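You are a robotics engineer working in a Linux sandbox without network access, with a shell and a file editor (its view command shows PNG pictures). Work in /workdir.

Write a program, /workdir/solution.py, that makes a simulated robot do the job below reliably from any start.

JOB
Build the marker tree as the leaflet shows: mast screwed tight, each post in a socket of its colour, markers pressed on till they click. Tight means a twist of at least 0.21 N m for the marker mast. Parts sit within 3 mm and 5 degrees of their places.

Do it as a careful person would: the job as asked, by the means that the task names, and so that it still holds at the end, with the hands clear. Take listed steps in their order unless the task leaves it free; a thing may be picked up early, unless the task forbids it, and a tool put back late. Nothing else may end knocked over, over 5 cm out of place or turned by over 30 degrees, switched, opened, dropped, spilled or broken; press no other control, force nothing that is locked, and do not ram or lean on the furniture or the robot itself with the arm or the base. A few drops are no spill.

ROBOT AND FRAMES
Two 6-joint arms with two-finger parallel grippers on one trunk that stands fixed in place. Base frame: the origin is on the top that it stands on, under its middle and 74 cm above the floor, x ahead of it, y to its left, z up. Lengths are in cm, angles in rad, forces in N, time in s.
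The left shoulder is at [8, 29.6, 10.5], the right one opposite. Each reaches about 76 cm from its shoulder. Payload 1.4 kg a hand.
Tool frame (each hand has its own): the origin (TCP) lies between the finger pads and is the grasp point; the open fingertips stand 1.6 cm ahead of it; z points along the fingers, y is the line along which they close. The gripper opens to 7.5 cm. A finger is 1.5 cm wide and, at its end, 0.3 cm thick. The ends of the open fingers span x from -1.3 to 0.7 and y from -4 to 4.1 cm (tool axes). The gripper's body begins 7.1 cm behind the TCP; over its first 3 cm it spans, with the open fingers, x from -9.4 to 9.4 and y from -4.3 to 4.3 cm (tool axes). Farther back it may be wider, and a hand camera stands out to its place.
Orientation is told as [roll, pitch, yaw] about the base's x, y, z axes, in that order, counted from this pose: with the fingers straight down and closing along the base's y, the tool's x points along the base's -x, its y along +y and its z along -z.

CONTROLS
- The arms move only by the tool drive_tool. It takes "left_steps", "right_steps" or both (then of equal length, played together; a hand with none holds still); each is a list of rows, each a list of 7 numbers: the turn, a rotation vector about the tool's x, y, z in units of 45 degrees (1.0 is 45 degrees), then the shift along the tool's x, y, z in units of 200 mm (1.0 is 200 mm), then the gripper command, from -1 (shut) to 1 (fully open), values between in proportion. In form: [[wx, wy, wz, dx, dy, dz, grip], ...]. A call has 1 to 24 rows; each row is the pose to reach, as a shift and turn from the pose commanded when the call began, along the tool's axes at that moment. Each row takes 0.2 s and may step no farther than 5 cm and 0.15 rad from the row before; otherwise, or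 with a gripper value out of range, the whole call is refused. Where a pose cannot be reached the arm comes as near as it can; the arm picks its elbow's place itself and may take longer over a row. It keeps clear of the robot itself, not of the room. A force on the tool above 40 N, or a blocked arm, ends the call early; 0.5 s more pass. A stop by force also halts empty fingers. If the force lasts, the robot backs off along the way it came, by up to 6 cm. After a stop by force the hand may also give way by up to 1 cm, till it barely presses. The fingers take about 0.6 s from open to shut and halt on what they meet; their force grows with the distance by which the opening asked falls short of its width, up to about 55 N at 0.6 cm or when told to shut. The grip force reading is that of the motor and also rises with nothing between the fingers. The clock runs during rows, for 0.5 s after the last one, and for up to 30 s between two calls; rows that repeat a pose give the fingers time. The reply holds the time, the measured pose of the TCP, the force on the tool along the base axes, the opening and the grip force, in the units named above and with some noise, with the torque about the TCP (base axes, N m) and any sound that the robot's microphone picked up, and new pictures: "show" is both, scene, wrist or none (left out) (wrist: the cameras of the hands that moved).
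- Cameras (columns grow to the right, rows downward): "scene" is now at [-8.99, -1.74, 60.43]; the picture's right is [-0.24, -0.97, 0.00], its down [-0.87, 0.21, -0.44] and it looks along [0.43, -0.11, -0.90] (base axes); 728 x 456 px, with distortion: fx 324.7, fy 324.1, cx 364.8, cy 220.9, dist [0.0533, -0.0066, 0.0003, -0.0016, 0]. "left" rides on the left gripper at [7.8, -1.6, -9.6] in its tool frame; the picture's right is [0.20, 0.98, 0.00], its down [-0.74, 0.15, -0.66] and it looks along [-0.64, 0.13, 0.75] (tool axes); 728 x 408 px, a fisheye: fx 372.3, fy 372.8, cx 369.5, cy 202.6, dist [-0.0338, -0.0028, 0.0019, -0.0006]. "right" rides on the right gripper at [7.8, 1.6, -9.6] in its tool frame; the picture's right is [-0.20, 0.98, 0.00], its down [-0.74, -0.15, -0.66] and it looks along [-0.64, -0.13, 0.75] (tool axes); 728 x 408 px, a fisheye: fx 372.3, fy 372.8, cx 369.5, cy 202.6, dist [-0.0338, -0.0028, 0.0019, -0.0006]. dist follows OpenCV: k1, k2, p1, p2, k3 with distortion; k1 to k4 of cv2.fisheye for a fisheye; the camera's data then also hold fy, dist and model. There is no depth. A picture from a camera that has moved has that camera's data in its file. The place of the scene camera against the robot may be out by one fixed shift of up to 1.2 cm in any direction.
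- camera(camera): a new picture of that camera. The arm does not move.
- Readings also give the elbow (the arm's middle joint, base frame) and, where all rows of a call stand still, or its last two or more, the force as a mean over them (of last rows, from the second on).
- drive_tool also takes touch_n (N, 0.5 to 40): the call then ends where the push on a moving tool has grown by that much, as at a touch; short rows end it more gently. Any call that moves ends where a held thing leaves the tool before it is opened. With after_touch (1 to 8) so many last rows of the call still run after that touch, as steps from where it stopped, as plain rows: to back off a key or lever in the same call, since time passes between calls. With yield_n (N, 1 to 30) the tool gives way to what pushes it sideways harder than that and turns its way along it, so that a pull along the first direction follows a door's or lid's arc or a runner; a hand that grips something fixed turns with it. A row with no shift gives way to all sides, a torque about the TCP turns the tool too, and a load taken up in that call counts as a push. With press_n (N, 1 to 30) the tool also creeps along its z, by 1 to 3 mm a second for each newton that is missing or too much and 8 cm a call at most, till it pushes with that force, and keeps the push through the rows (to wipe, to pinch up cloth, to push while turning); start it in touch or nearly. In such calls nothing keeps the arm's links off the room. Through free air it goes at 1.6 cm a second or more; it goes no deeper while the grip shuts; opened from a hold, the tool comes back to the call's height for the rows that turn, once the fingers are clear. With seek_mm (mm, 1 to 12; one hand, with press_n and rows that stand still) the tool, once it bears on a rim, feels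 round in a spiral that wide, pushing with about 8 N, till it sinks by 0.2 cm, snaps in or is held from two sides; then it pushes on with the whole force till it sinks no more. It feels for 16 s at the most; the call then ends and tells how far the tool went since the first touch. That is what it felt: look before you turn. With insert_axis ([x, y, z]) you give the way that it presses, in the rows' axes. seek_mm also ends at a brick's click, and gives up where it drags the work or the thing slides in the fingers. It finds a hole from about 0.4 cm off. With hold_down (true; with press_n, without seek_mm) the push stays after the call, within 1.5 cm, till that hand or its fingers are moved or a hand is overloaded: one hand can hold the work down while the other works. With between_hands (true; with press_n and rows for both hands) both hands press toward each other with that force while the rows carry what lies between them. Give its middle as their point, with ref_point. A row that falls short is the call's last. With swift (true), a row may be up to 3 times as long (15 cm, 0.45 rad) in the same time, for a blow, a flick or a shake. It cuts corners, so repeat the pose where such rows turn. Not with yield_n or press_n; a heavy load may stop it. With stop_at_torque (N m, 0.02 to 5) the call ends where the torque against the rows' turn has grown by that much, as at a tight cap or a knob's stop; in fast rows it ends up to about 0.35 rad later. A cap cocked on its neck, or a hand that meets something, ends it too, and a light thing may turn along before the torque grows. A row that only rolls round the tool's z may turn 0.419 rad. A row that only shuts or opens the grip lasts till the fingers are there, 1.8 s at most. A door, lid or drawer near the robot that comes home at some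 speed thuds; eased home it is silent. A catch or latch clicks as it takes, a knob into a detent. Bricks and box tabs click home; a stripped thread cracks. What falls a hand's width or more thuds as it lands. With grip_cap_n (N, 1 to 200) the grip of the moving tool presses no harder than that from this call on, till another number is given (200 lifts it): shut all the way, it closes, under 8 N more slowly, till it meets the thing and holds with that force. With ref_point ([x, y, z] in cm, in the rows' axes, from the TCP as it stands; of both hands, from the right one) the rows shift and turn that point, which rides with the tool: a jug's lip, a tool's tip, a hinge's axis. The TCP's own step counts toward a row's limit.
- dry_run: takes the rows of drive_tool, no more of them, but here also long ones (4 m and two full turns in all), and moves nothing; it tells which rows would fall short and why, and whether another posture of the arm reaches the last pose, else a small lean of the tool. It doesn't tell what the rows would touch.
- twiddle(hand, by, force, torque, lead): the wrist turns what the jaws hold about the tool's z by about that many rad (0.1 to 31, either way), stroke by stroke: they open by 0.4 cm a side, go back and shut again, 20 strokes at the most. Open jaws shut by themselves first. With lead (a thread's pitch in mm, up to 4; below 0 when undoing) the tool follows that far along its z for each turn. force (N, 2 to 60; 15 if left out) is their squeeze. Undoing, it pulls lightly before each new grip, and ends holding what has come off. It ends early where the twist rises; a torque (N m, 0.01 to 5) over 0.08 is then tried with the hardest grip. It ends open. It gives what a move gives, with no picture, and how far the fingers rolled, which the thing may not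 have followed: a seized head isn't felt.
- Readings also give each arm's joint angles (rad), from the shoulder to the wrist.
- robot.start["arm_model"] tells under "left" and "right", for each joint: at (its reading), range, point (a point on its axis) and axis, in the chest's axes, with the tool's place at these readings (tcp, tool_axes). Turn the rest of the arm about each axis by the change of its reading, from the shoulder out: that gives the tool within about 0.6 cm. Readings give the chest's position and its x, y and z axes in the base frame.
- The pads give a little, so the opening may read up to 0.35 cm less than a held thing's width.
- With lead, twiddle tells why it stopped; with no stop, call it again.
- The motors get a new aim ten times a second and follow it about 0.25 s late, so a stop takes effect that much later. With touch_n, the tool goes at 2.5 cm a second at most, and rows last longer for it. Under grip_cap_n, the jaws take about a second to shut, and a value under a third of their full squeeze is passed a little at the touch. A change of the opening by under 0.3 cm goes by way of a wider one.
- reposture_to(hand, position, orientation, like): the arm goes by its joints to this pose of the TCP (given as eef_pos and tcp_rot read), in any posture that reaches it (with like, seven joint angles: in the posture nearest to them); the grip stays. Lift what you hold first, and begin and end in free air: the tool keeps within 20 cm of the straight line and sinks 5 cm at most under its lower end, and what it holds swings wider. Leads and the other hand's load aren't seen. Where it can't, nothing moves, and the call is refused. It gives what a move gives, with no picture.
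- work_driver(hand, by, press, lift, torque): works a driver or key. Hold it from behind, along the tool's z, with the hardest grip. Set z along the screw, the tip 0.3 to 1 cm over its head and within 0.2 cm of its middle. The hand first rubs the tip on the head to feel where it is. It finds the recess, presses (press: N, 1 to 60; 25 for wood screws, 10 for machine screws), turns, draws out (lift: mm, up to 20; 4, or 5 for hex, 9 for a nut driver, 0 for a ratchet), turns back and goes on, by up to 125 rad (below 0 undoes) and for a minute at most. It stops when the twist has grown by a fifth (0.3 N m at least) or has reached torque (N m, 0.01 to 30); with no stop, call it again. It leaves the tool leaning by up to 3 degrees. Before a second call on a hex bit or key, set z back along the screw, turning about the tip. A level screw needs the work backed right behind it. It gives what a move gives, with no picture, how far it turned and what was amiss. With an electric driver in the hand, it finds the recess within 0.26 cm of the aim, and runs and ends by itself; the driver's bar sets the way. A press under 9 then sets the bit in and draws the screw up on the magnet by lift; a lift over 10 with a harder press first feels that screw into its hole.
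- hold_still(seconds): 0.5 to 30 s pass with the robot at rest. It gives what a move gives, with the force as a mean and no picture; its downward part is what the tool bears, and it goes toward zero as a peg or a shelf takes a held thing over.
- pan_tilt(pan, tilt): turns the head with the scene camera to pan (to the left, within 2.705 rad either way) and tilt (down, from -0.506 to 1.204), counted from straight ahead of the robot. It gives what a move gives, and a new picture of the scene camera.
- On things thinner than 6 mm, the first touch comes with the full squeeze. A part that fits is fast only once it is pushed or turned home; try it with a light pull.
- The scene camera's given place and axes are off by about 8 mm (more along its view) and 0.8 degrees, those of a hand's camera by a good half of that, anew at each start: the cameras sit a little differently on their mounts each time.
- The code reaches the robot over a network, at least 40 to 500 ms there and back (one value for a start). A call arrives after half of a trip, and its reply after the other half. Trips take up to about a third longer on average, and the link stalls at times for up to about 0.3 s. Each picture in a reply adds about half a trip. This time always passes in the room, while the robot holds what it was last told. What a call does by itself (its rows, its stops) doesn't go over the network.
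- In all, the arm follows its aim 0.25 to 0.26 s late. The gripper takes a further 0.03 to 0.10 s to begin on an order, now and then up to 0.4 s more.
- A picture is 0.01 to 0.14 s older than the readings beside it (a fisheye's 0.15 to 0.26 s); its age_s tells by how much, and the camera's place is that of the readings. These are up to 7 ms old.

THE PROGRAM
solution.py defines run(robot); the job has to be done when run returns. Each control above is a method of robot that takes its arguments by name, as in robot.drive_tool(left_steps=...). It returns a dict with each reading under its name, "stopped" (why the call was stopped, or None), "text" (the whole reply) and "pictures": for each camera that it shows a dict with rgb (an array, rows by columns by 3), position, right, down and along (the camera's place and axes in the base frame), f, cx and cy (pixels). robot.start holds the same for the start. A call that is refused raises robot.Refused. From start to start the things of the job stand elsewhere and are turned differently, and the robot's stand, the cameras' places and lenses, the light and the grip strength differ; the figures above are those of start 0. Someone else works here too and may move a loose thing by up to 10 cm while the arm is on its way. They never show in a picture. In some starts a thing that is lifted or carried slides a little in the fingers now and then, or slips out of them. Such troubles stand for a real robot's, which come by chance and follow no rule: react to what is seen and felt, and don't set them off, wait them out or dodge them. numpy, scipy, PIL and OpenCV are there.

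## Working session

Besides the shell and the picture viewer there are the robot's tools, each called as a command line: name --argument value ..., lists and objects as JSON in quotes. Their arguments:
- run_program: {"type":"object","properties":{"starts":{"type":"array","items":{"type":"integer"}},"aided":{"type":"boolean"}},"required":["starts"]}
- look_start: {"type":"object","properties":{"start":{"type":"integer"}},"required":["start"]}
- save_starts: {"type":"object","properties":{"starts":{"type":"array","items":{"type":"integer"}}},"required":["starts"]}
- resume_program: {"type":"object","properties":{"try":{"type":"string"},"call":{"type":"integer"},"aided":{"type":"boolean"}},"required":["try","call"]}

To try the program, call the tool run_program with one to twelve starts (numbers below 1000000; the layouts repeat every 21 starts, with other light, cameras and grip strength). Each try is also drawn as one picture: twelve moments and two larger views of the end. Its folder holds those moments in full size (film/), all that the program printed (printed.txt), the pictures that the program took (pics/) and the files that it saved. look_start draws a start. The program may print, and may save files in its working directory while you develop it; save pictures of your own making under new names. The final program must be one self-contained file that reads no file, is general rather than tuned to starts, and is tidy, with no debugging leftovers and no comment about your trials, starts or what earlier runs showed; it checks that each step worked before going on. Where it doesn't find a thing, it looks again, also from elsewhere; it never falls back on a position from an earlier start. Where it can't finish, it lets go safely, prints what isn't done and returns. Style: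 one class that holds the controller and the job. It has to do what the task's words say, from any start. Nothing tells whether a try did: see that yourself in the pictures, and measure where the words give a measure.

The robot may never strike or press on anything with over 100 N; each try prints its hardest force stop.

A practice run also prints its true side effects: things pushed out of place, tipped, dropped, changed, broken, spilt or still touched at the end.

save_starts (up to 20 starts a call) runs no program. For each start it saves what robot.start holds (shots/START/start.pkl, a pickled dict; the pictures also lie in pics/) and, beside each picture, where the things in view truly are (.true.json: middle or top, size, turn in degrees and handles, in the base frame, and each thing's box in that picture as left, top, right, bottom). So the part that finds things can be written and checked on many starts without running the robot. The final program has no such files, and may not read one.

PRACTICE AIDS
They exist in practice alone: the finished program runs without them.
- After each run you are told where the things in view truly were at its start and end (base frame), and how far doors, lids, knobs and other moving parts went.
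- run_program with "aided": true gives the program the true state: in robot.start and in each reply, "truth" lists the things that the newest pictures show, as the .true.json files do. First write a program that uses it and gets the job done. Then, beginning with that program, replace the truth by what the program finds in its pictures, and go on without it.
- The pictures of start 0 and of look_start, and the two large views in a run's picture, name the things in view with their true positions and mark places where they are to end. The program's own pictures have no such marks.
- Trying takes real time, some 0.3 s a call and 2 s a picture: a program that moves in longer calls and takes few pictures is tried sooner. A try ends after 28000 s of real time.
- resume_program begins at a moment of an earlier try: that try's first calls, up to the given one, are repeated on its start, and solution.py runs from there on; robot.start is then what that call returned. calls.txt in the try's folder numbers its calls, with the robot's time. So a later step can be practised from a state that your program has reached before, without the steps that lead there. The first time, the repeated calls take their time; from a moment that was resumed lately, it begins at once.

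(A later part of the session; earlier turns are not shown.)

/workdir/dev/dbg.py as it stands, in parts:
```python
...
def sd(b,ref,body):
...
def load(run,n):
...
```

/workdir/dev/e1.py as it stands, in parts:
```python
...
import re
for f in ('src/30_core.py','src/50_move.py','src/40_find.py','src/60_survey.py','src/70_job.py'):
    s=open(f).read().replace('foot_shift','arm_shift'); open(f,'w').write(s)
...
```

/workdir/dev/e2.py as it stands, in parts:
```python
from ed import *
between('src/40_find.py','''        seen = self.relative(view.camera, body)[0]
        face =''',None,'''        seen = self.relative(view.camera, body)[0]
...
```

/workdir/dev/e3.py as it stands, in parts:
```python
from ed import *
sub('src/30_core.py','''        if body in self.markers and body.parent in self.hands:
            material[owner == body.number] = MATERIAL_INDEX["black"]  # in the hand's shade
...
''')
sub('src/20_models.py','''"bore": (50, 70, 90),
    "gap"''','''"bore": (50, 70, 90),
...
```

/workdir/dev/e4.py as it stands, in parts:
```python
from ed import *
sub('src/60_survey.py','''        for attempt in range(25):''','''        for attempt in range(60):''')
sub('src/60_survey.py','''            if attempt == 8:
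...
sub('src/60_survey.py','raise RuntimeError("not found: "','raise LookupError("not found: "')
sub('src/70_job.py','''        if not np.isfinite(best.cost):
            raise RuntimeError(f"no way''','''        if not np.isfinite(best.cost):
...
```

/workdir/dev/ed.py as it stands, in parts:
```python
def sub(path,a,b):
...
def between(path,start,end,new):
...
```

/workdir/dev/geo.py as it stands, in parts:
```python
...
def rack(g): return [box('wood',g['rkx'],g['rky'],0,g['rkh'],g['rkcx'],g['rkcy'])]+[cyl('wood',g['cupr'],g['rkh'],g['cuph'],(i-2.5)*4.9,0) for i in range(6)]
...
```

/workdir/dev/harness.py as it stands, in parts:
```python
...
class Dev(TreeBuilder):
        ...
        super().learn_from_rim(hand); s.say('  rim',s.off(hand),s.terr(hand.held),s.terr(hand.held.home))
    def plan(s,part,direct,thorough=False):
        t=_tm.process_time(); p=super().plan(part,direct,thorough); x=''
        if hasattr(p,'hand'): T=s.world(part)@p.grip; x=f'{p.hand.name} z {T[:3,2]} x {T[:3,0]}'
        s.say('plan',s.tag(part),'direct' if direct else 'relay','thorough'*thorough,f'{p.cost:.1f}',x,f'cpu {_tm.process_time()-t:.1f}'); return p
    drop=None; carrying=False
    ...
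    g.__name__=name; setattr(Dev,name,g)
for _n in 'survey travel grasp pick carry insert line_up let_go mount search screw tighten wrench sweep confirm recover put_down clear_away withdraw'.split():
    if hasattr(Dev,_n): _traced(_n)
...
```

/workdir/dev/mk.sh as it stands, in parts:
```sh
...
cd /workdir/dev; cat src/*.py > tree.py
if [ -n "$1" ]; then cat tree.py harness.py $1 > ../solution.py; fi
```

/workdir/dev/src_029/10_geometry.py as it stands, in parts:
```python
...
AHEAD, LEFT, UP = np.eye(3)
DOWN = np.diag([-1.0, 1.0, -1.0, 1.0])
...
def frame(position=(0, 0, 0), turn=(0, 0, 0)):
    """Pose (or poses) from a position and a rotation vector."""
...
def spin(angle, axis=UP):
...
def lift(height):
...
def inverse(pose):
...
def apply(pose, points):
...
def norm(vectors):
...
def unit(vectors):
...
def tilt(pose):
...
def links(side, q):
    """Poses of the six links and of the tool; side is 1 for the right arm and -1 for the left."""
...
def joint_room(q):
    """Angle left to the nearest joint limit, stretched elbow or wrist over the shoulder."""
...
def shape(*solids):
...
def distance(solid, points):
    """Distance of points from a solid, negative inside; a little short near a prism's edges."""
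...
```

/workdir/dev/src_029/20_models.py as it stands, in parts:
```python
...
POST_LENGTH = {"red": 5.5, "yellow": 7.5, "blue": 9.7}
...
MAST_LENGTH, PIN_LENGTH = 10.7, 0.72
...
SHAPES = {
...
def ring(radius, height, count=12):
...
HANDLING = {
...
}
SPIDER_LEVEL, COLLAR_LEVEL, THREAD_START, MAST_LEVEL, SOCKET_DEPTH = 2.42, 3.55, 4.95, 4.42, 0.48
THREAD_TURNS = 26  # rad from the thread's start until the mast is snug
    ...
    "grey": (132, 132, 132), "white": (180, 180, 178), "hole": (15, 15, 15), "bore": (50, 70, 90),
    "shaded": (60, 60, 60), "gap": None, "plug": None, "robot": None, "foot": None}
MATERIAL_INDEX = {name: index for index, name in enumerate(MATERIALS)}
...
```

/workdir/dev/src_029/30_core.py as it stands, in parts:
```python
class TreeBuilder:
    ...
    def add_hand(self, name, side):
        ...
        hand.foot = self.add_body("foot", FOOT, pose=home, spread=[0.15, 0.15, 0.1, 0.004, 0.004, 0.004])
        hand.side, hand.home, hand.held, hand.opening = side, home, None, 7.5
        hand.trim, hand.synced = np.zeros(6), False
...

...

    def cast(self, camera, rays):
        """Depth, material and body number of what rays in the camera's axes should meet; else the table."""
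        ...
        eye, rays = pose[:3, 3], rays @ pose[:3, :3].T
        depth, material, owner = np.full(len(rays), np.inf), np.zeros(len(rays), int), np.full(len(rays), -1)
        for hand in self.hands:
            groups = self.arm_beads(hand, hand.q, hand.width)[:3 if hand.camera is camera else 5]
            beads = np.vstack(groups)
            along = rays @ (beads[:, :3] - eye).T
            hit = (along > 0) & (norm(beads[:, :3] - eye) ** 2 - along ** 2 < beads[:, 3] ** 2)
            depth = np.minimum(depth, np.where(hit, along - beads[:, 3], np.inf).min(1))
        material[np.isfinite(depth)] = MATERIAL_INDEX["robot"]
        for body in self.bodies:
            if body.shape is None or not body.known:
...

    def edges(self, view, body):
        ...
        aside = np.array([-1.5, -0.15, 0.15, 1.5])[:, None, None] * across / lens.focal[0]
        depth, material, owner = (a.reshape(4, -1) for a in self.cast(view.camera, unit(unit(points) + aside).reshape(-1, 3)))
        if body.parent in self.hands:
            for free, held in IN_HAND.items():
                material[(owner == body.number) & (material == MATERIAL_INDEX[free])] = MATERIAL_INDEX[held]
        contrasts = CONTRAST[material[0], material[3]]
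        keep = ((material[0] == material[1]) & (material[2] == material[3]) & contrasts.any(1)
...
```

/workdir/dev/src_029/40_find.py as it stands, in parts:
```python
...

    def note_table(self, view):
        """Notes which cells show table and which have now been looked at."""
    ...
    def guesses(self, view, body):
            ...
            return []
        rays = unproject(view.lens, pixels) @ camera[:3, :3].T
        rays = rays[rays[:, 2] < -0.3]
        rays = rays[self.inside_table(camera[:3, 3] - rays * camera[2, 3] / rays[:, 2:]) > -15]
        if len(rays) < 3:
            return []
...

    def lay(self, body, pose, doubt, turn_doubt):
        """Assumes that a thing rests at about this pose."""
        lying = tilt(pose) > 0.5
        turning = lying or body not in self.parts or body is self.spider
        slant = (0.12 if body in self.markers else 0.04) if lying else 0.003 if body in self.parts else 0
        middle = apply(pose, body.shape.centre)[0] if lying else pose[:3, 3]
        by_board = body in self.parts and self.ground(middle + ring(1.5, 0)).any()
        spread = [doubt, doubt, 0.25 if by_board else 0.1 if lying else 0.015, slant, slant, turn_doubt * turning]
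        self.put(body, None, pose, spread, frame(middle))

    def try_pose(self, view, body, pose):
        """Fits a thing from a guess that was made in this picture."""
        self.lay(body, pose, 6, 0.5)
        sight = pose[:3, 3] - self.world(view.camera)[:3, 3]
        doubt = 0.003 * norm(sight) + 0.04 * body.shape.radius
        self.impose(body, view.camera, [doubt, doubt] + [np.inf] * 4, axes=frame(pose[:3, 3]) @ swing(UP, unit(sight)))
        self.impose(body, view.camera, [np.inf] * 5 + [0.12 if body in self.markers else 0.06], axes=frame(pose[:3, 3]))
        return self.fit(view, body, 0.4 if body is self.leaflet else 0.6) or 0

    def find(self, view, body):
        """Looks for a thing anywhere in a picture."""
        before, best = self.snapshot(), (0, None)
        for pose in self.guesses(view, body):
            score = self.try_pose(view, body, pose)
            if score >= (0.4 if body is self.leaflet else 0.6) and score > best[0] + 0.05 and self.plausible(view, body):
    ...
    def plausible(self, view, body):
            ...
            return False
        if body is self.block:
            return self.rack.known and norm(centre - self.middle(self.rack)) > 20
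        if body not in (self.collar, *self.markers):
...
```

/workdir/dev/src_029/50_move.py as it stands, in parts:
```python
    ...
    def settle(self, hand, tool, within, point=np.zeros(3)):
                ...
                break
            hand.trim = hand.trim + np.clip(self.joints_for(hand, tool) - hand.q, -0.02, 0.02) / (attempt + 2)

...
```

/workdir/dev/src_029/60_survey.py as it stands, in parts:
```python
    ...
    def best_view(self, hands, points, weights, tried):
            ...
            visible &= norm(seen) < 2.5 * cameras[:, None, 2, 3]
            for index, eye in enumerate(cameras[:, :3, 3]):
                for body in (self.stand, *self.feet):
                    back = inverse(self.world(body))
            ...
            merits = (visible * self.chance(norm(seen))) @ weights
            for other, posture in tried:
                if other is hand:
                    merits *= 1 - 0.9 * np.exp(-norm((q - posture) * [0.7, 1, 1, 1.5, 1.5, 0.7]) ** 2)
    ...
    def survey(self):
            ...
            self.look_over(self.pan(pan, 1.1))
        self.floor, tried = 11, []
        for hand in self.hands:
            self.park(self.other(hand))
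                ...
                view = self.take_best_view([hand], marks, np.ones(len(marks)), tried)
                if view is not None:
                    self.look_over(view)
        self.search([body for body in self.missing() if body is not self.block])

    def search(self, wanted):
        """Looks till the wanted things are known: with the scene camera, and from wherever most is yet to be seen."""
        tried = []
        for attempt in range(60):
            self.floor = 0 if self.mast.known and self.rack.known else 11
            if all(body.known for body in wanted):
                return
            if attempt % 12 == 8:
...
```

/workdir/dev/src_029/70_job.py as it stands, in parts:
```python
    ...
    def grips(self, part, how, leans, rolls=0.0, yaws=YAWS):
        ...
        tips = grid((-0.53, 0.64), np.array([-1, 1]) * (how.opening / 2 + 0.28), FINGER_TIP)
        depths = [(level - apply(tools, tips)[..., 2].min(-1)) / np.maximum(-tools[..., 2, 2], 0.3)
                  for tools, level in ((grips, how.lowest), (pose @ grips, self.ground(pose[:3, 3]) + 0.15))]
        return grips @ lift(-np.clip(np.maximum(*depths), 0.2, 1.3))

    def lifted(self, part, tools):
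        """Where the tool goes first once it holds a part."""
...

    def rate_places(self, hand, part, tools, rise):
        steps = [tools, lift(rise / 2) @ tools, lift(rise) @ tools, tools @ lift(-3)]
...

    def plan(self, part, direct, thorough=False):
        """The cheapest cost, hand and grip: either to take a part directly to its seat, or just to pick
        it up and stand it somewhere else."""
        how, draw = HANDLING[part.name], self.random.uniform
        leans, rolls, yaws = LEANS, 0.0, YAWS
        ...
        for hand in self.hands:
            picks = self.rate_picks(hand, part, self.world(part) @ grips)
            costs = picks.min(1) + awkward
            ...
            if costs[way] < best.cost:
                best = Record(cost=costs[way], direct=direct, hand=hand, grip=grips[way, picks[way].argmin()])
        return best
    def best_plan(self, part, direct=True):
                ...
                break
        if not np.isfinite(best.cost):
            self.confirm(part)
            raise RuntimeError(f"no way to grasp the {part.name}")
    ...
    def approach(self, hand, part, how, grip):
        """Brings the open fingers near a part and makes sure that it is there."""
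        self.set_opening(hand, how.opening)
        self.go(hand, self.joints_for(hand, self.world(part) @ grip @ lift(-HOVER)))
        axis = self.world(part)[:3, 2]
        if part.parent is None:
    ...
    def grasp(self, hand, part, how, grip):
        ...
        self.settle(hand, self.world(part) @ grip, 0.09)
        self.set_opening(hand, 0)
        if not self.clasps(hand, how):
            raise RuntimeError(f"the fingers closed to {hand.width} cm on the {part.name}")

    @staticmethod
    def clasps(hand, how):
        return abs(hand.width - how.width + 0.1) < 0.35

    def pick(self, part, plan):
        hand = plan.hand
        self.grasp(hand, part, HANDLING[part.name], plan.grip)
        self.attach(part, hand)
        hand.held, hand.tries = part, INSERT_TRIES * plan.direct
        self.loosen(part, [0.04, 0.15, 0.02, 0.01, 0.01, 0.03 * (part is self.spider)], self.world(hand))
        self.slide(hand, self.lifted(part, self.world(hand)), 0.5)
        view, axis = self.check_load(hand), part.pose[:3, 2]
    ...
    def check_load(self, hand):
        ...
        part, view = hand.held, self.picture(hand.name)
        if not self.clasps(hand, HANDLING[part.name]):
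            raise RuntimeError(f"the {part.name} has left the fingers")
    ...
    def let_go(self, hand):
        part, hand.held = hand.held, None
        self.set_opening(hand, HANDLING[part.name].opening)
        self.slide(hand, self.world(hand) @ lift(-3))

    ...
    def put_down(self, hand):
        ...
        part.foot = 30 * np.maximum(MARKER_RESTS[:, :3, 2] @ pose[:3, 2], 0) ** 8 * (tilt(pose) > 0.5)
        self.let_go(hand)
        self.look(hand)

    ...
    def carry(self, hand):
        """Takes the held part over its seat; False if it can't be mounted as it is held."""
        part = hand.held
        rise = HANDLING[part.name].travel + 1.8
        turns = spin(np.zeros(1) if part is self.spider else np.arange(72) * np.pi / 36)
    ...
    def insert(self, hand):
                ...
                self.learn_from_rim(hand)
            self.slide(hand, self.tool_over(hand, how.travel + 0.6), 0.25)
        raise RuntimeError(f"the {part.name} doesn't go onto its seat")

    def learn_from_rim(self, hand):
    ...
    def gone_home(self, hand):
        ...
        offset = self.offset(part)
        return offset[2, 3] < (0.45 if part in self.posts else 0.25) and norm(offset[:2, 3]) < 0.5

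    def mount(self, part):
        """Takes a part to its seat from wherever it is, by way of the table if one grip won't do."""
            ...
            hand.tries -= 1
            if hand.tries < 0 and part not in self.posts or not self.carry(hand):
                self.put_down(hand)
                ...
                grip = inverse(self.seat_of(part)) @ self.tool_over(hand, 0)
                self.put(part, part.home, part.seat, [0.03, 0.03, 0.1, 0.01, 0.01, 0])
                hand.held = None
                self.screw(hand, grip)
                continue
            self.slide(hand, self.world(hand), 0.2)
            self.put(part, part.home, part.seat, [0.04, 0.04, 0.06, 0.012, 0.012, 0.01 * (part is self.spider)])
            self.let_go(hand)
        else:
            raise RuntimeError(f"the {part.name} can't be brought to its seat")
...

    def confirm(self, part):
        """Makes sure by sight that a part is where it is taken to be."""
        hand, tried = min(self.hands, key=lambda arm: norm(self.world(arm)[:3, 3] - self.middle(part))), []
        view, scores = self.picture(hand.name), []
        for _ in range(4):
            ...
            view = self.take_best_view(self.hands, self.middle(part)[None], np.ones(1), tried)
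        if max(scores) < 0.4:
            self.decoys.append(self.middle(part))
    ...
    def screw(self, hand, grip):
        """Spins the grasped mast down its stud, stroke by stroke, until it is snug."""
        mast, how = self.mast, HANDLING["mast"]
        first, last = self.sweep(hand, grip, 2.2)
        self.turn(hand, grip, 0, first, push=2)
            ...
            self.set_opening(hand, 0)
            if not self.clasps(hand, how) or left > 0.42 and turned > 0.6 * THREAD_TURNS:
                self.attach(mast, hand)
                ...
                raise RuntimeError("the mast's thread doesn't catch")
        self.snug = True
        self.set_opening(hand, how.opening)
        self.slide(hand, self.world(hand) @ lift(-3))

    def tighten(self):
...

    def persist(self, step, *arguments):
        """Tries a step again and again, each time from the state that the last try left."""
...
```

View /workdir/runs/026_start9/film.png

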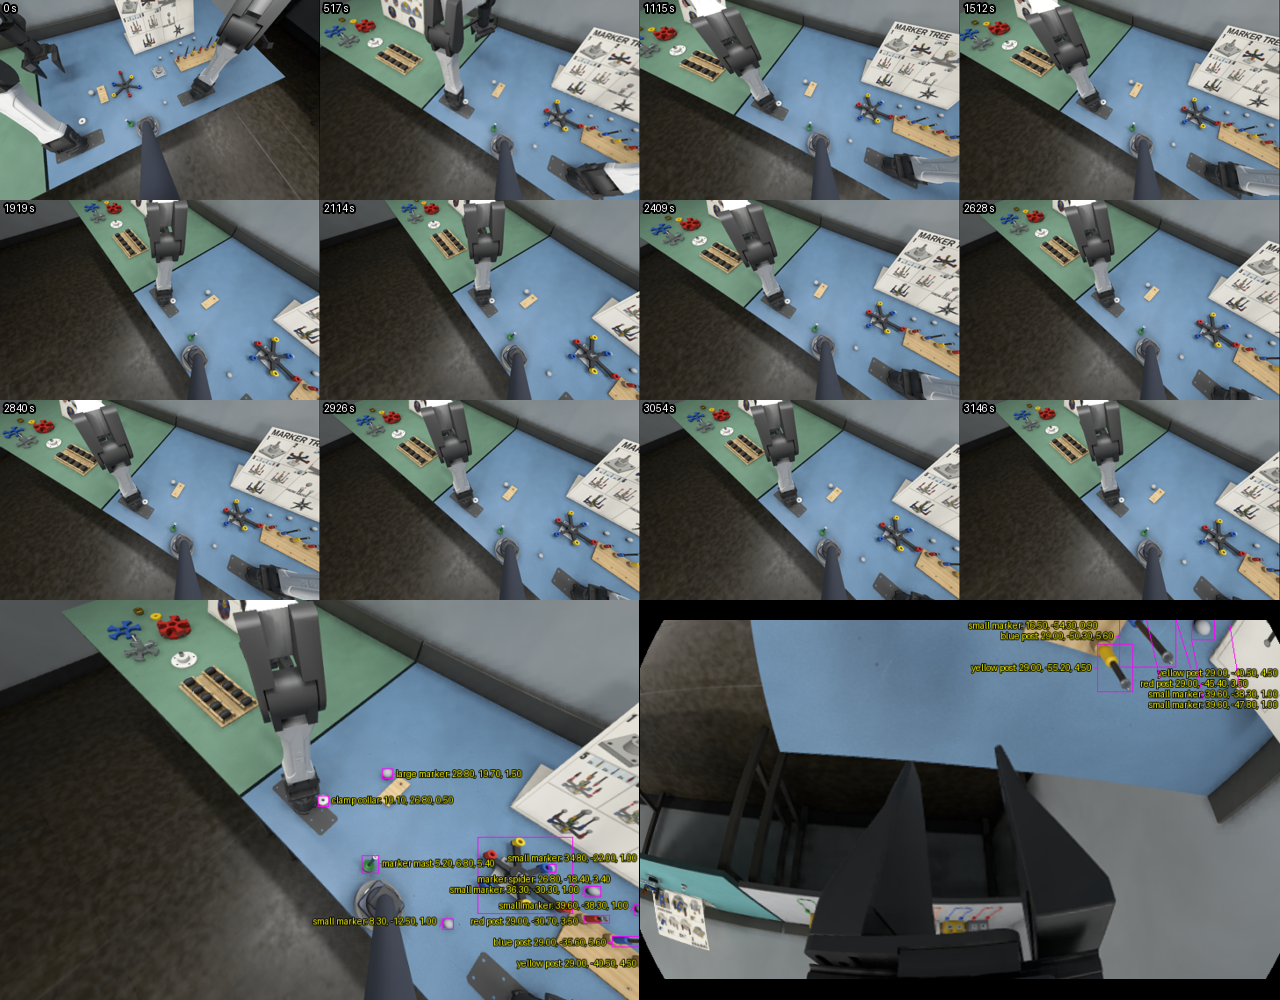

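```bash
cd /workdir/dev; cat > e30.py <<'E'
from ed import *
# background beyond the table for held parts
sub('src/20_models.py','''"shaded": (60, 60, 60), "gap": None''','''"shaded": (60, 60, 60), "room": (125, 125, 125), "gap": None''')
sub('src/30_core.py','''        depth, material, owner = (a.reshape(4, -1) for a in self.cast(view.camera, unit(unit(points) + aside).reshape(-1, 3)))
        if body.parent in self.hands:
            for free, held in IN_HAND.items():
                material[(owner == body.number) & (material == MATERIAL_INDEX[free])] = MATERIAL_INDEX[held]
''','''        rays = unit(unit(points) + aside)
        depth, material, owner = (a.reshape(4, -1) for a in self.cast(view.camera, rays.reshape(-1, 3)))
        if body.parent in self.hands and body in self.parts:
            material[(material == 0) & self.beyond_table(view.camera, rays)] = MATERIAL_INDEX["room"]
            for free, held in IN_HAND.items():
                material[(owner == body.number) & (material == MATERIAL_INDEX[free])] = MATERIAL_INDEX[held]
''')
sub('src/40_find.py','''    def note_table(self, view):''','''    def beyond_table(self, camera, rays, margin=0):
        """Which rays in a camera's axes miss the table."""
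        pose = self.world(camera)
        rays = rays @ pose[:3, :3].T
        return self.inside_table(pose[:3, 3] + rays * pose[2, 3] / np.maximum(-rays[..., 2:], 0.01)) < -margin

    def note_table(self, view):''')
sub('src/40_find.py','''        rays = unproject(view.lens, pixels) @ camera[:3, :3].T
        rays = rays[rays[:, 2] < -0.3]
        rays = rays[self.inside_table(camera[:3, 3] - rays * camera[2, 3] / rays[:, 2:]) > -15]
''','''        rays = unproject(view.lens, pixels)
        rays = rays[~self.beyond_table(view.camera, rays, 15)] @ camera[:3, :3].T
        rays = rays[rays[:, 2] < -0.3]
''')
# false base
sub('src/40_find.py','''        if body is self.block:
            return self.rack.known and''','''        if body is self.base:
            apart = min(distance(foot.shape.solids[0], apply(inverse(foot.pose), centre))[0] for foot in self.feet)
            return apart > 3 and self.shown(view, body, 0.7)
        if body is self.block:
            return self.rack.known and''')
sub('src/60_survey.py','''        self.floor, tried = 11, []
        for hand in self.hands:''','''        self.floor, tried, scores = 11, [], []
        for hand in self.hands:''')
sub('src/60_survey.py','''                if view is not None:
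                    self.look_over(view)
        self.search([body for body in self.missing() if body is not self.block])
''','''                if view is not None:
                    scores.append(self.look_over(view).scores.get(self.base.number) if self.base.known else None)
        self.search([body for body in self.missing() if body is not self.block])
        scores = [score for score in scores if score is not None]
        if not scores:
            raise RuntimeError("the base needs a closer look")
        if np.median(scores) < 0.55:
            self.decoys.append(self.middle(self.base))
            self.base.known = False
            raise RuntimeError("the base isn't where it seemed")
''')
# the other arm hides things
sub('src/60_survey.py','''            for index, eye in enumerate(cameras[:, :3, 3]):
                for body''','''            other = self.other(hand)
            for index, eye in enumerate(cameras[:, :3, 3]):
                visible[index] &= self.arm_hit(other, eye, unit(points - eye)) > norm(points - eye) - 1
                for body''')
sub('src/60_survey.py','''            for other, posture in tried:
                if other is hand:''','''            for arm, posture in tried:
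                if arm is hand:''')
sub('src/30_core.py','''    def cast(self, camera, rays):''','''    def arm_hit(self, hand, eye, rays, groups=5):
        """How far each unit ray from eye goes before it meets an arm, or its first groups of beads."""
        beads = np.vstack(self.arm_beads(hand, hand.q, hand.width)[:groups])
        along = rays @ (beads[:, :3] - eye).T
        hit = (along > 0) & (norm(beads[:, :3] - eye) ** 2 - along ** 2 < beads[:, 3] ** 2)
        return np.where(hit, along - beads[:, 3], np.inf).min(1)

    def cast(self, camera, rays):''')
sub('src/30_core.py','''        depth, material, owner = np.full(len(rays), np.inf), np.zeros(len(rays), int), np.full(len(rays), -1)
        for hand in self.hands:
            groups = self.arm_beads(hand, hand.q, hand.width)[:3 if hand.camera is camera else 5]
            beads = np.vstack(groups)
            along = rays @ (beads[:, :3] - eye).T
            hit = (along > 0) & (norm(beads[:, :3] - eye) ** 2 - along ** 2 < beads[:, 3] ** 2)
            depth = np.minimum(depth, np.where(hit, along - beads[:, 3], np.inf).min(1))
        material[np.isfinite(depth)] = MATERIAL_INDEX["robot"]
''','''        depth = np.min([self.arm_hit(hand, eye, rays, 3 if hand.camera is camera else 5) for hand in self.hands], 0)
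        material, owner = np.isfinite(depth) * MATERIAL_INDEX["robot"], np.full(len(rays), -1)
''')
# trim
sub('src/50_move.py','''            hand.trim = hand.trim + np.clip(self.joints_for(hand, tool) - hand.q, -0.02, 0.02) / (attempt + 2)''',
'''            miss = np.clip(self.joints_for(hand, tool) - hand.q, -0.02, 0.02)
            hand.trim = np.clip(hand.trim + miss / (attempt + 2), -0.03, 0.03)''')
# insertion
sub('src/70_job.py','''            self.slide(hand, self.tool_over(hand, how.travel + 0.6), 0.25)
        raise RuntimeError(f"the {part.name} doesn't go onto its seat")
''','''            if not self.pull_up(hand, max(how.travel + 1 - self.offset(part)[2, 3], 1)) and part is self.mast:
                return
            if attempt % 2 == 0:
                self.look_from_aside(hand)
        raise RuntimeError(f"the {part.name} doesn't go onto its seat")

    def pull_up(self, hand, height):
        """Lifts the held part gently; False if it is fast."""
        start = self.world(hand)
        self.slide(hand, lift(height) @ start, 0.3)
        return self.world(hand)[2, 3] > start[2, 3] + 0.25 * height

    def look_from_aside(self, hand):
        """Looks at the held part with the other hand's camera, as its own can't tell well how far it is."""
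        part, other, aim, tried = hand.held, self.other(hand), self.aim, []
        points = apply(self.world(part), part.shape.beads[:, :3])
        for _ in range(3):
            view = self.take_best_view([other], points, np.ones(len(points)), tried)
            if view is not None and self.shown(self.see(view), part, 0.7):
                break
        with suppress(RuntimeError):
            self.park(other, np.vstack(self.arm_beads(hand, hand.q, hand.width)))
        self.aim = aim
''')
sub('src/70_job.py','''        return offset[2, 3] < (0.45 if part in self.posts else 0.25) and norm(offset[:2, 3]) < 0.5
''','''        return offset[2, 3] < (0.45 if part in self.posts else 0.25) and norm(offset[:2, 3]) < 0.85
''')
sub('src/70_job.py','''                self.put(part, part.home, part.seat, [0.03, 0.03, 0.1, 0.01, 0.01, 0])
                hand.held = None
                self.screw(hand, grip)
                continue
            self.slide(hand, self.world(hand), 0.2)
            self.put(part, part.home, part.seat, [0.04, 0.04, 0.06, 0.012, 0.012, 0.01 * (part is self.spider)])
            self.let_go(hand)
''','''                self.note_seated(hand)
                self.screw(hand, grip)
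            else:
                self.slide(hand, self.world(hand), 0.2)
                self.note_seated(hand)
                self.let_go(hand)
''')
sub('src/70_job.py','''    def mount(self, part):''','''    def note_seated(self, hand):
        part, hand.held = hand.held, None
        height, heading = 0.1 if part is self.mast else 0.06, 0.01 * (part is self.spider)
        self.put(part, part.home, part.seat, [0.04, 0.04, height, 0.012, 0.012, heading])

    def mount(self, part):''')
sub('src/70_job.py','''        part, hand.held = hand.held, None
        self.set_opening(hand, HANDLING[part.name].opening)
''','''        hand.held = None
        self.set_opening(hand, hand.how.opening)
''')
sub('src/70_job.py','''        self.snug = True
        self.set_opening(hand, how.opening)
        self.slide(hand, self.world(hand) @ lift(-3))
''','''        self.snug = True
        self.let_go(hand)
''')
sub('src/70_job.py','''            self.set_opening(hand, how.opening)
            self.slide(hand, self.world(hand) @ lift(-3))
            if torque''','''            self.let_go(hand)
            if torque''')
sub('src/70_job.py','''        mast, how = self.mast, HANDLING["mast"]
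        first''','''        mast = self.mast
        first''')
sub('src/70_job.py','if not self.clasps(hand, how) or left','if not self.clasps(hand) or left')
between('src/70_job.py','''        part = hand.held
        if part is not None and not self.clasps''','    def persist','''        if hand.held is not None and not self.clasps(hand):
            self.lose(hand.held)
            hand.held = None
        cramped = self.gaps(hand, hand.q[None], hand.width, load=hand.held).min() < 1
        if hand.held is not None and cramped and not self.pull_up(hand, 2) and hand.held is self.mast:
            self.slide(hand, self.world(hand))
            self.note_seated(hand)
        if hand.held is None and hand.opening == 0:
            self.set_opening(hand, min(hand.width + 1.8, 7.5))
        if hand.held is None and cramped:
            self.slide(hand, self.world(hand) @ lift(-2.5), 0.4)

''')
# ways of holding
sub('src/70_job.py','''        self.set_opening(hand, 0)
        if not self.clasps(hand, how):
            raise RuntimeError(f"the fingers closed to {hand.width} cm on the {part.name}")

    @staticmethod
    def clasps(hand, how):
        return abs(hand.width - how.width + 0.1) < 0.35
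''','''        self.set_opening(hand, 0)
        hand.how = how
        if not self.clasps(hand):
            raise RuntimeError(f"the fingers closed to {hand.width} cm on the {part.name}")

    @staticmethod
    def clasps(hand):
        """Whether the fingers stand as far apart as the part is wide where they hold it."""
        if hand.how.width is None:
            return hand.width > 0.3
        return abs(hand.width - hand.how.width + 0.1) < 0.35
''')
sub('src/70_job.py','self.grasp(hand, part, HANDLING[part.name], plan.grip)','self.grasp(hand, part, plan.how, plan.grip)')
sub('src/70_job.py','self.slide(hand, self.lifted(part, self.world(hand)), 0.5)','self.slide(hand, self.lifted(part, plan.how, self.world(hand)), 0.5)')
sub('src/70_job.py','if not self.clasps(hand, HANDLING[part.name]):','if not self.clasps(hand):')
between('src/70_job.py','    def lifted','    def rate_places','''    def lifted(self, part, how, tools):
        """Where the tool goes first once it holds a part."""
        if how.width is None:
            return lift(1) @ tools
        return lift(2.2) @ tools if part is self.spider or part in self.posts else tools @ lift(-2.2)

    def rate_picks(self, hand, part, how, tools):
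        steps = [tools, tools @ lift(-2.2), tools @ lift(-HOVER), self.lifted(part, how, tools)]
        return self.rate(hand, np.stack(steps, -3), how.opening, [part])

''')
sub('src/70_job.py','def plan(self, part, direct, thorough=False):','def plan(self, part, direct, thorough=False, how=None):')
sub('src/70_job.py','how, draw = HANDLING[part.name], self.random.uniform','how, draw = how or HANDLING[part.name], self.random.uniform')
sub('src/70_job.py','self.rate_picks(hand, part, self.world(part) @ grips)','self.rate_picks(hand, part, how, self.world(part) @ grips)')
sub('src/70_job.py','hand=hand, grip=grips[way, picks[way].argmin()])','hand=hand, how=how, grip=grips[way, picks[way].argmin()])')
sub('src/70_job.py','''        if not np.isfinite(best.cost):
            self.confirm(part)''','''        if best.cost > 12 and tilt(self.world(part)) > 0.5:
            best = min([best] + [self.plan(part, False, how=how) for how in SPARE_HOLDS.get(part.name, ())],
                       key=lambda plan: plan.cost)
        if not np.isfinite(best.cost):
            self.confirm(part)''')
sub('src/70_job.py','''            if hand.tries < 0 and part not in self.posts or not self.carry(hand):''','''            if hand.tries < 0 and (part not in self.posts or hand.how.width is None) or not self.carry(hand):''')
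sub('src/20_models.py','''SPIDER_LEVEL, COLLAR''','''SPARE_HOLDS = {  # at any place along a part that has fallen where it can't be held as usual
    name: [Record(width=None, opening=4.4 if name == "mast" and height < 3 else 2.8, height=height, lowest=-5)
           for height in np.arange(0.6, length - 0.4, 1.0)]
    for name, length in [("mast", MAST_LENGTH)] + [(colour + " post", length) for colour, length in POST_LENGTH.items()]}
SPIDER_LEVEL, COLLAR''')
sub('src/30_core.py','hand.side, hand.home, hand.held, hand.opening = side, home, None, 7.5','hand.side, hand.home, hand.held, hand.how, hand.opening = side, home, None, None, 7.5')
sub('harness.py','''    def plan(s,part,direct,thorough=False):
        t=_tm.process_time(); p=super().plan(part,direct,thorough); x=\'\'''','''    def plan(s,part,direct,thorough=False,how=None):
        t=_tm.process_time(); p=super().plan(part,direct,thorough,how); x=\'\'''')
sub('harness.py',"'thorough'*thorough,f'{p.cost:.1f}'","'thorough'*thorough,how.height if how else '',f'{p.cost:.1f}'")
sub('harness.py','put_down clear_away withdraw','put_down clear_away withdraw look_from_aside')
E
python e30.py && ./mk.sh && export OMP_NUM_THREADS=1 && cat > t26.py <<'E'
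from dbg import *
for run,n in (('027_start18',135),('027_start18',136),('027_start18',137)):
    b,v=load(run,n); b.see(v); print(n,v.scores.get(20))
for run,n,k in (('027_start19',43,19),('027_start30',85,22)):
    b,v=load(run,n); b.barred=[]; p=b.bodies[k]
    for how in SPARE_HOLDS[p.name]:
        t=time.process_time(); P=b.plan(p,False,how=how); print(run,how.height,round(P.cost,1),round(time.process_time()-t,1))
E
python t26.py
```

```text
135 0.7763619822886711
136 0.8078777718779722
137 0.6837956009093821
027_start19 0.6 18.5 0.5
027_start19 1.6 21.7 0.5
027_start19 2.6 38.8 0.6
027_start19 3.6 inf 0.6
027_start19 4.6 inf 0.7
027_start19 5.6 inf 0.7
027_start19 6.6 inf 0.7
027_start19 7.6 inf 0.7
027_start19 8.6 inf 0.8
027_start19 9.6 inf 0.8
027_start30 0.6 24.9 0.5
027_start30 1.6 inf 0.5
027_start30 2.6 inf 0.6
027_start30 3.6 inf 0.5
027_start30 4.6 inf 0.6
027_start30 5.6 inf 0.6
027_start30 6.6 inf 0.6
027_start30 7.6 inf 0.6
027_start30 8.6 inf 0.6
```

```bash
cd /workdir/dev; export OMP_NUM_THREADS=1; cat > t27.py <<'E'
from dbg import *
b,v=load('027_start30',85); b.barred=[]; p=b.bodies[22]; P=b.world(p); print(P, apply(P,9.7*UP), b.floor)
for k in (3,5,6,7):
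  how=SPARE_HOLDS[p.name][k]
  leans=np.linspace(-np.pi,np.pi,90); G=b.grips(p,how,leans); T=(P@G).reshape(-1,4,4)
  for h in b.hands:
    q=b.joints_for(h,T); ok=joint_room(q)>.03
    if not ok.any(): print(k,h.name,'unreachable'); continue
    g=b.gaps(h,q[ok],how.opening,[p],alone=True); i=g.min(1).argmax(); n=np.cumsum([len(x) for x in b.arm_beads(h,q[ok][i],2.8)[1:]])
    B=np.vstack(b.arm_beads(h,q[ok][i],2.8)[1:])
    print(k,h.name,ok.sum(),g[i].min(),g[i].argmin(),n,B[g[i].argmin()],T[ok][i][:3,2],T[ok][i][:3,0],T[ok][i][:3,3])
for x in b.obstacles(): print(x.name,b.world(x)[:3,3])
E
python t27.py
```

```text
[[ -0.037   0.488  -0.872  29.626]
 [ -0.018  -0.873  -0.487 -26.163]
 [ -0.999  -0.002   0.041   0.289]
 [  0.      0.      0.      1.   ]] [[ 21.164 -30.889   0.684]] 0
3 left 253 -0.4432301506832341 46 [  6  14  18  47 123] [ 29.373 -17.211  10.333   2.4  ] [ 0.318 -0.389 -0.865] [0.84  0.539 0.066] [ 26.285 -27.276   1.576]
3 right 235 -0.2451104256890723 48 [  6  14  18  47 123] [ 25.676 -26.792  -0.375   0.02 ] [ 0.666  0.159 -0.729] [-0.57  -0.521 -0.635] [ 25.762 -27.993   1.541]
5 left 255 -0.40530911223165267 86 [  6  14  18  47 123] [ 24.755 -27.517  -0.535   0.02 ] [ 0.134 -0.493 -0.859] [ 0.888  0.445 -0.117] [ 24.661 -28.203   1.622]
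5 right 298 -0.48189020108063074 87 [  6  14  18  47 123] [ 25.914 -30.03    0.301   0.216] [ 0.135  0.357 -0.924] [-0.877 -0.391 -0.279] [ 24.586 -29.347   1.725]
6 left 260 -0.3987666259051429 86 [  6  14  18  47 123] [ 23.83  -28.058  -0.529   0.02 ] [ 0.071 -0.523 -0.849] [ 0.895  0.41  -0.177] [ 23.828 -28.675   1.651]
6 right 334 -0.4391622942489678 87 [  6  14  18  47 123] [ 24.959 -30.536   0.259   0.216] [ 0.01   0.299 -0.954] [-0.887 -0.438 -0.146] [ 23.782 -29.804   1.786]
7 left 257 -0.35805481490320845 86 [  6  14  18  47 123] [ 22.958 -28.545  -0.488   0.02 ] [ 0.071 -0.523 -0.849] [ 0.895  0.41  -0.177] [ 22.955 -29.162   1.692]
7 right 362 -0.4227533863355643 87 [  6  14  18  47 123] [ 23.994 -31.056   0.242   0.216] [-0.115  0.234 -0.965] [-0.88  -0.475 -0.01 ] [ 22.977 -30.262   1.851]
column [-0.688 -0.118 -0.453]
foot [ 5.917 30.119 -0.039]
foot [  6.036 -30.128  -0.135]
base [ 26.889 -17.461  -0.016]
rack [ 29.177 -42.964   0.035]
leaflet [ 54.369 -29.764  -0.   ]
block [26.45  15.167 -0.   ]
spider [ 26.866 -17.504   2.407]
collar [ 26.879 -17.396   3.586]
mast [ 26.888 -17.463   4.496]
large marker [28.781 19.743 -0.004]
red post [ 26.85  -25.896   2.882]
blue post [ 29.626 -26.163   0.289]
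yellow post [ 33.769 -13.824   2.869]
red post [ 26.527 -10.899   2.869]
blue post [ 29.185 -50.324   0.726]
yellow post [ 21.94  -20.542   2.892]
small marker [ 36.436 -30.26   -0.004]
small marker [ 39.808 -38.222   0.006]
small marker [  8.351 -12.51   -0.017]
small marker [ 34.879 -21.964  -0.001]
small marker [ 39.806 -47.746   0.012]
small marker [ 16.756 -53.826  -0.006]
```

```bash
cd /workdir/dev; cat > e31.py <<'E'
from ed import *
between('src/40_find.py','    def lay(self','    def try_pose','''    def lay(self, body, pose, doubt, turn_doubt):
        """Assumes that a thing rests at about this pose."""
        lying = tilt(pose) > 0.5
        turning = lying or body not in self.parts or body is self.spider
        slant = (0.12 if body in self.markers else 0.04) if lying else 0.003 if body in self.parts else 0
        middle = apply(pose, body.shape.centre)[0] if lying else pose[:3, 3]
        by_board = body in self.parts and self.ground(middle + ring(1.5, 0)).any()
        height = 0.25 if by_board else 0.1 if lying else 0.015
        if lying and body.name in LYING:
            prop = self.prop_height(body, pose)
            height, slant = max(height, 0.4 * prop), slant + 0.07 * prop
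        self.put(body, None, pose, [doubt, doubt, height, slant, slant, turn_doubt * turning], frame(middle))

    def prop_height(self, part, pose):
        """How high the things reach on which a fallen part may have come to lean."""
        heights = np.array([0.5, 1.8, 3.0])
        points = apply(pose, part.shape.beads[:, :3]) * [1, 1, 0] + heights[:, None, None] * UP
        gaps = np.min([distance(solid, apply(inverse(self.world(body)), points)) for body in self.obstacles()
                       if body is not part for solid in body.shape.solids], 0)
        return np.max(heights * (gaps.min(1) < 0.7))

''')
sub('src/70_job.py','''        depths = [(level - apply(tools, tips)[..., 2].min(-1)) / np.maximum(-tools[..., 2, 2], 0.3)
                  for tools, level in ((grips, how.lowest), (pose @ grips, self.ground(pose[:3, 3]) + 0.15))]
''','''        depths = [(level - apply(tools, tips)[..., 2]).max(-1) / np.maximum(-tools[..., 2, 2], 0.3)
                  for tools, level in ((grips, how.lowest), (pose @ grips, self.ground(apply(pose @ grips, tips)) + 0.15))]
''')
sub('src/70_job.py','''            self.confirm(part)
            raise RuntimeError(f"no way''','''            self.confirm(part, from_here=False)
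            raise RuntimeError(f"no way''')
sub('src/70_job.py','def confirm(self, part):','def confirm(self, part, from_here=True):')
sub('src/70_job.py','view, scores = self.picture(hand.name), []','view, scores = self.picture(hand.name) if from_here else None, []')
sub('src/70_job.py','if max(scores) < 0.4:','if scores and max(scores) < 0.4:')
E
python e31.py && ./mk.sh && export OMP_NUM_THREADS=1 && cat > t28.py <<'E'
from dbg import *
def seq(run,pics,k):
    b,v=load(run,pics[0]); p=b.bodies[k]; b.look_over(v); b.barred=[]
    for n in pics:
        if n>pics[0]:
            d,name,pic=pickle.load(open(f'/workdir/runs/{run}/v/{n}.pkl','rb')); pic=dict(pic); pic['rgb']=cv2.imdecode(pic['rgb'],1); rep={}
            for h in d['hands']:
                T=links(h.side,h.q)[-1]
                rep.update({h.name+'_eef_pos':T[:3,3],h.name+'_tcp_rot':Rotation.from_matrix((T@DOWN)[:3,:3]).as_euler('xyz'),h.name+'_gripper_width':h.width,h.name+'_force':np.zeros(3),h.name+'_torque':np.zeros(3)})
            b.read(rep); v=b.view_of(name,pic); b.see(v)
        P=b.world(p); print(n,v.camera.name,v.scores.get(k),P[:3,3],b.middle(p),np.degrees(tilt(P)).round(),sd(b,None,p))
    print('plan',b.plan(p,False,True).cost,[round(b.plan(p,False,how=how).cost,1) for how in SPARE_HOLDS[p.name]])
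seq('027_start19',range(37,44),19); seq('027_start30',range(81,86),22)
E
python t28.py
```

```text
37 scene 0.8346650866221648 [ 17.473 -14.451   1.405] [ 17.879 -19.716   0.715] 97.0 [1.178 0.493 0.426 0.031 0.071 0.234]
38 right None [ 17.472 -14.452   1.405] [ 17.879 -19.717   0.714] 97.0 [1.178 0.493 0.426 0.031 0.071 0.234]
39 left 0.6537015749874528 [ 17.313 -14.505   1.755] [ 17.966 -19.659   0.584] 103.0 [0.078 0.111 0.137 0.01  0.017 0.23 ]
40 left 0.526830857288221 [ 17.307 -14.504   1.766] [ 17.96  -19.658   0.596] 103.0 [0.078 0.111 0.137 0.01  0.017 0.23 ]
41 left 0.5633766455404 [ 17.307 -14.502   1.765] [ 17.959 -19.656   0.595] 103.0 [0.077 0.111 0.137 0.01  0.017 0.23 ]
42 left 0.5986953077665497 [ 17.307 -14.502   1.764] [ 17.959 -19.655   0.595] 103.0 [0.077 0.111 0.137 0.01  0.017 0.23 ]
43 left 0.5679999129347127 [ 17.307 -14.501   1.764] [ 17.959 -19.655   0.594] 103.0 [0.077 0.111 0.137 0.01  0.017 0.23 ]
plan inf [inf, inf, inf, inf, inf, inf, inf, inf, inf, inf]
81 right 0.9492268909255736 [ 29.591 -26.205   0.286] [ 25.281 -28.542   0.591] 86.0 [0.178 0.143 0.182 0.014 0.027 0.075]
82 right 0.9528765352369509 [ 29.579 -26.189   0.311] [ 25.275 -28.537   0.603] 87.0 [0.155 0.131 0.17  0.012 0.023 0.075]
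83 right 0.9321248003092129 [ 29.565 -26.184   0.331] [ 25.262 -28.537   0.615] 87.0 [0.143 0.126 0.165 0.011 0.021 0.075]
84 right 0.9544117118852792 [ 29.548 -26.18    0.348] [ 25.247 -28.536   0.631] 87.0 [0.135 0.123 0.16  0.01  0.02  0.075]
85 right 0.9462992509741133 [ 29.536 -26.182   0.358] [ 25.234 -28.539   0.638] 87.0 [0.129 0.121 0.157 0.01  0.019 0.075]
plan inf [np.float64(28.6), inf, inf, inf, inf, inf, inf, inf, np.float64(44.2)]
```

```bash
cd /workdir/dev; export OMP_NUM_THREADS=1; cat > t27.py <<'E'
from dbg import *
b,v=load('027_start30',85); b.barred=[]; p=b.bodies[22]; p.pose=frame((29.55,-26.18,.45))@spin(np.arctan2(-.487,-.872))@spin(np.radians(86),LEFT); P=b.world(p); print(P, apply(P,9.7*UP), b.floor)
print(apply(inverse(b.world(b.rack)),apply(P,np.outer([0,3,5,7,9.7],UP))))
for k in (3,5,6,7):
  how=SPARE_HOLDS[p.name][k]
  leans=np.linspace(-np.pi,np.pi,90); G=b.grips(p,how,leans); T=(P@G).reshape(-1,4,4)
  for h in b.hands:
    S=np.stack([T,T@lift(-2.2),T@lift(-HOVER),lift(1)@T],1)
    q=b.joints_for(h,S); ok=joint_room(q).min(1)>.03
    if not ok.any(): print(k,h.name,'unreachable'); continue
    g=b.gaps(h,q[ok].reshape(-1,6),how.opening,[p],alone=True).reshape(ok.sum(),4,-1); i=g.min((1,2)).argmax(); st,j=np.unravel_index(g[i].argmin(),g[i].shape)
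    B=np.vstack(b.arm_beads(h,q[ok][i,st],2.8)[1:])
    print(k,h.name,ok.sum(),g[i].min(1),j,B[j],T[ok][i][:3,2],T[ok][i][:3,0],T[ok][i][:3,3])
E
python t27.py
```

```text
[[ -0.061   0.488  -0.871  29.55 ]
 [ -0.034  -0.873  -0.486 -26.18 ]
 [ -0.998   0.      0.07    0.45 ]
 [  0.      0.      0.      1.   ]] [[ 21.102 -30.898   1.127]] 0
[[-16.783   0.413   0.415]
 [-15.33   -2.203   0.624]
 [-14.361  -3.947   0.763]
 [-13.392  -5.691   0.903]
 [-12.085  -8.046   1.091]]
3 left 206 [-0.968 -0.966 -1.148 -0.735] 27 [ 28.068 -17.269   9.38    1.8  ] [-0.012 -0.564 -0.825] [-0.892 -0.368  0.264] [ 26.163 -27.308   1.853]
3 right 181 [-0.449  0.052  1.549 -0.408] 92 [ 26.679 -29.725   0.434   0.262] [-0.187  0.464 -0.866] [-0.901 -0.433 -0.037] [ 26.504 -28.608   1.82 ]
5 left 205 [-0.617 -1.206 -1.162 -0.36 ] 23 [ 21.149 -21.542   9.329   1.8  ] [-0.075 -0.589 -0.805] [ 0.889  0.327 -0.322] [ 24.719 -28.157   1.905]
5 right 230 [-0.307  0.945  2.401  0.225] 90 [ 26.149 -30.085   0.576   0.262] [-0.25   0.432 -0.866] [-0.885 -0.464  0.024] [ 24.804 -29.568   1.972]
6 left 204 [-0.615 -1.025 -1.007 -0.34 ] 18 [ 23.148 -20.948   8.394   1.8  ] [-0.137 -0.611 -0.78 ] [ 0.881  0.285 -0.378] [ 23.89  -28.626   1.963]
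6 right 257 [-0.367  1.177  3.169  0.272] 87 [ 24.72  -30.479   0.187   0.216] [-0.187  0.464 -0.866] [-0.901 -0.433 -0.037] [ 23.891 -30.067   2.03 ]
7 left 203 [-0.603 -1.356 -1.336 -0.081] 18 [ 22.277 -21.435   8.464   1.8  ] [-0.137 -0.611 -0.78 ] [ 0.881  0.285 -0.378] [ 23.019 -29.112   2.033]
7 right 276 [-0.274  1.629  2.794  0.438] 89 [ 23.171 -31.455   0.562   0.216] [-0.014  0.283 -0.959] [-0.89  -0.44  -0.117] [ 22.854 -30.292   2.214]
```

```bash
cd /workdir/dev; cat > e32.py <<'E'
from ed import *
sub('src/40_find.py','''    def try_pose(self''','''    def leanings(self, view, body, pose):
        """A guessed pose, and those that look much the same if a fallen part leans on something."""
        if body.name not in LYING or tilt(pose) < 0.5 or self.prop_height(body, pose) < 1:
            return [pose]
        pivot = apply(pose, 1.5 * UP)[0]
        axis = unit(np.cross(pose[:3, 2], self.world(view.camera)[:3, 3] - pivot))
        return frame(pivot, np.outer([0, 0.25, 0.5, 0.75], axis)) @ frame(-pivot) @ pose

    def try_pose(self''')
sub('src/40_find.py','''        for pose in self.guesses(view, body):
            score''','''        for pose in [pose for guess in self.guesses(view, body) for pose in self.leanings(view, body, guess)]:
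            score''')
between('src/20_models.py','SPARE_HOLDS =','SPIDER_LEVEL,','''

def spare_holds(form):
    """Holds all along a part, for when it has fallen where it can't be held as usual."""
    heights, radii = form.beads[:, 2], form.beads[:, 3]
    return [Record(width=None, opening=2 * radii[abs(heights - height) < 1.3].max() + 1.3, height=height, lowest=-5)
            for height in np.arange(0.6, heights.max(), 1.0)]


SPARE_HOLDS = {name: spare_holds(SHAPES[name]) for name in LYING}
''')
E
python e32.py && ./mk.sh && export OMP_NUM_THREADS=1 && python - <<'E'
from dbg import *
print([(h.height,round(h.opening,2)) for h in SPARE_HOLDS['mast']],[(h.height,round(h.opening,2)) for h in SPARE_HOLDS['blue post']])
for n in (37,39,41,43):
    b,v=load('027_start19',n); p=b.mast; b.lose(p); b.see(v); before=b.snapshot()
    for g in b.guesses(v,p):
        for pose in b.leanings(v,p,g):
            s=b.try_pose(v,p,pose); print(n,np.degrees(tilt(pose)).round(),round(s,2),b.plausible(v,p),b.middle(p),np.degrees(tilt(p.pose)).round(),sd(b,None,p)); b.restore(before)
E
```

```text
[(np.float64(0.6), np.float64(4.05)), (np.float64(1.6), np.float64(4.05)), (np.float64(2.6), np.float64(2.81)), (np.float64(3.6), np.float64(2.01)), (np.float64(4.6), np.float64(2.01)), (np.float64(5.6), np.float64(2.01)), (np.float64(6.6), np.float64(2.01)), (np.float64(7.6), np.float64(2.01)), (np.float64(8.6), np.float64(2.26)), (np.float64(9.6), np.float64(2.26))] [(np.float64(0.6), np.float64(2.06)), (np.float64(1.6), np.float64(2.55)), (np.float64(2.6), np.float64(2.55)), (np.float64(3.6), np.float64(2.55)), (np.float64(4.6), np.float64(2.34)), (np.float64(5.6), np.float64(1.94)), (np.float64(6.6), np.float64(1.94)), (np.float64(7.6), np.float64(2.26)), (np.float64(8.6), np.float64(2.26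))]
37 96.0 0.83 True [ 17.879 -19.716   0.715] 97.0 [1.178 0.493 0.426 0.031 0.071 0.234]
37 83.0 0.81 True [ 17.219 -19.536   2.117] 79.0 [1.212 0.579 0.146 0.051 0.11  0.239]
37 70.0 0.82 True [ 17.023 -19.432   2.502] 67.0 [0.875 0.382 0.334 0.042 0.099 0.167]
37 58.0 0.74 True [ 16.414 -19.07    3.771] 62.0 [0.794 0.495 0.34  0.06  0.1   0.137]
39 0.0 0.37 True [ 16.873 -16.477   5.325] 0.0 [0.467 0.386 0.015 0.003 0.003 0.   ]
41 96.0 0.66 True [ 17.897 -19.87    0.316] 101.0 [0.306 0.169 0.225 0.013 0.028 0.231]
41 83.0 0.79 True [ 17.237 -19.675   1.954] 76.0 [0.283 0.14  0.114 0.009 0.023 0.223]
41 70.0 0.78 True [ 16.56  -19.054   3.494] 57.0 [0.307 0.128 0.13  0.016 0.063 0.148]
41 57.0 0.81 True [ 16.343 -18.76    3.987] 52.0 [0.136 0.113 0.098 0.016 0.044 0.106]
43 96.0 0.67 True [ 17.367 -19.77    1.663] 81.0 [0.323 0.199 0.137 0.022 0.038 0.232]
43 83.0 0.75 True [ 17.144 -19.584   2.125] 76.0 [0.338 0.197 0.127 0.017 0.033 0.226]
43 70.0 0.82 True [ 16.387 -18.855   3.858] 54.0 [0.137 0.112 0.105 0.015 0.042 0.149]
43 58.0 0.85 True [ 16.303 -18.723   4.048] 52.0 [0.11  0.111 0.098 0.017 0.037 0.107]
```

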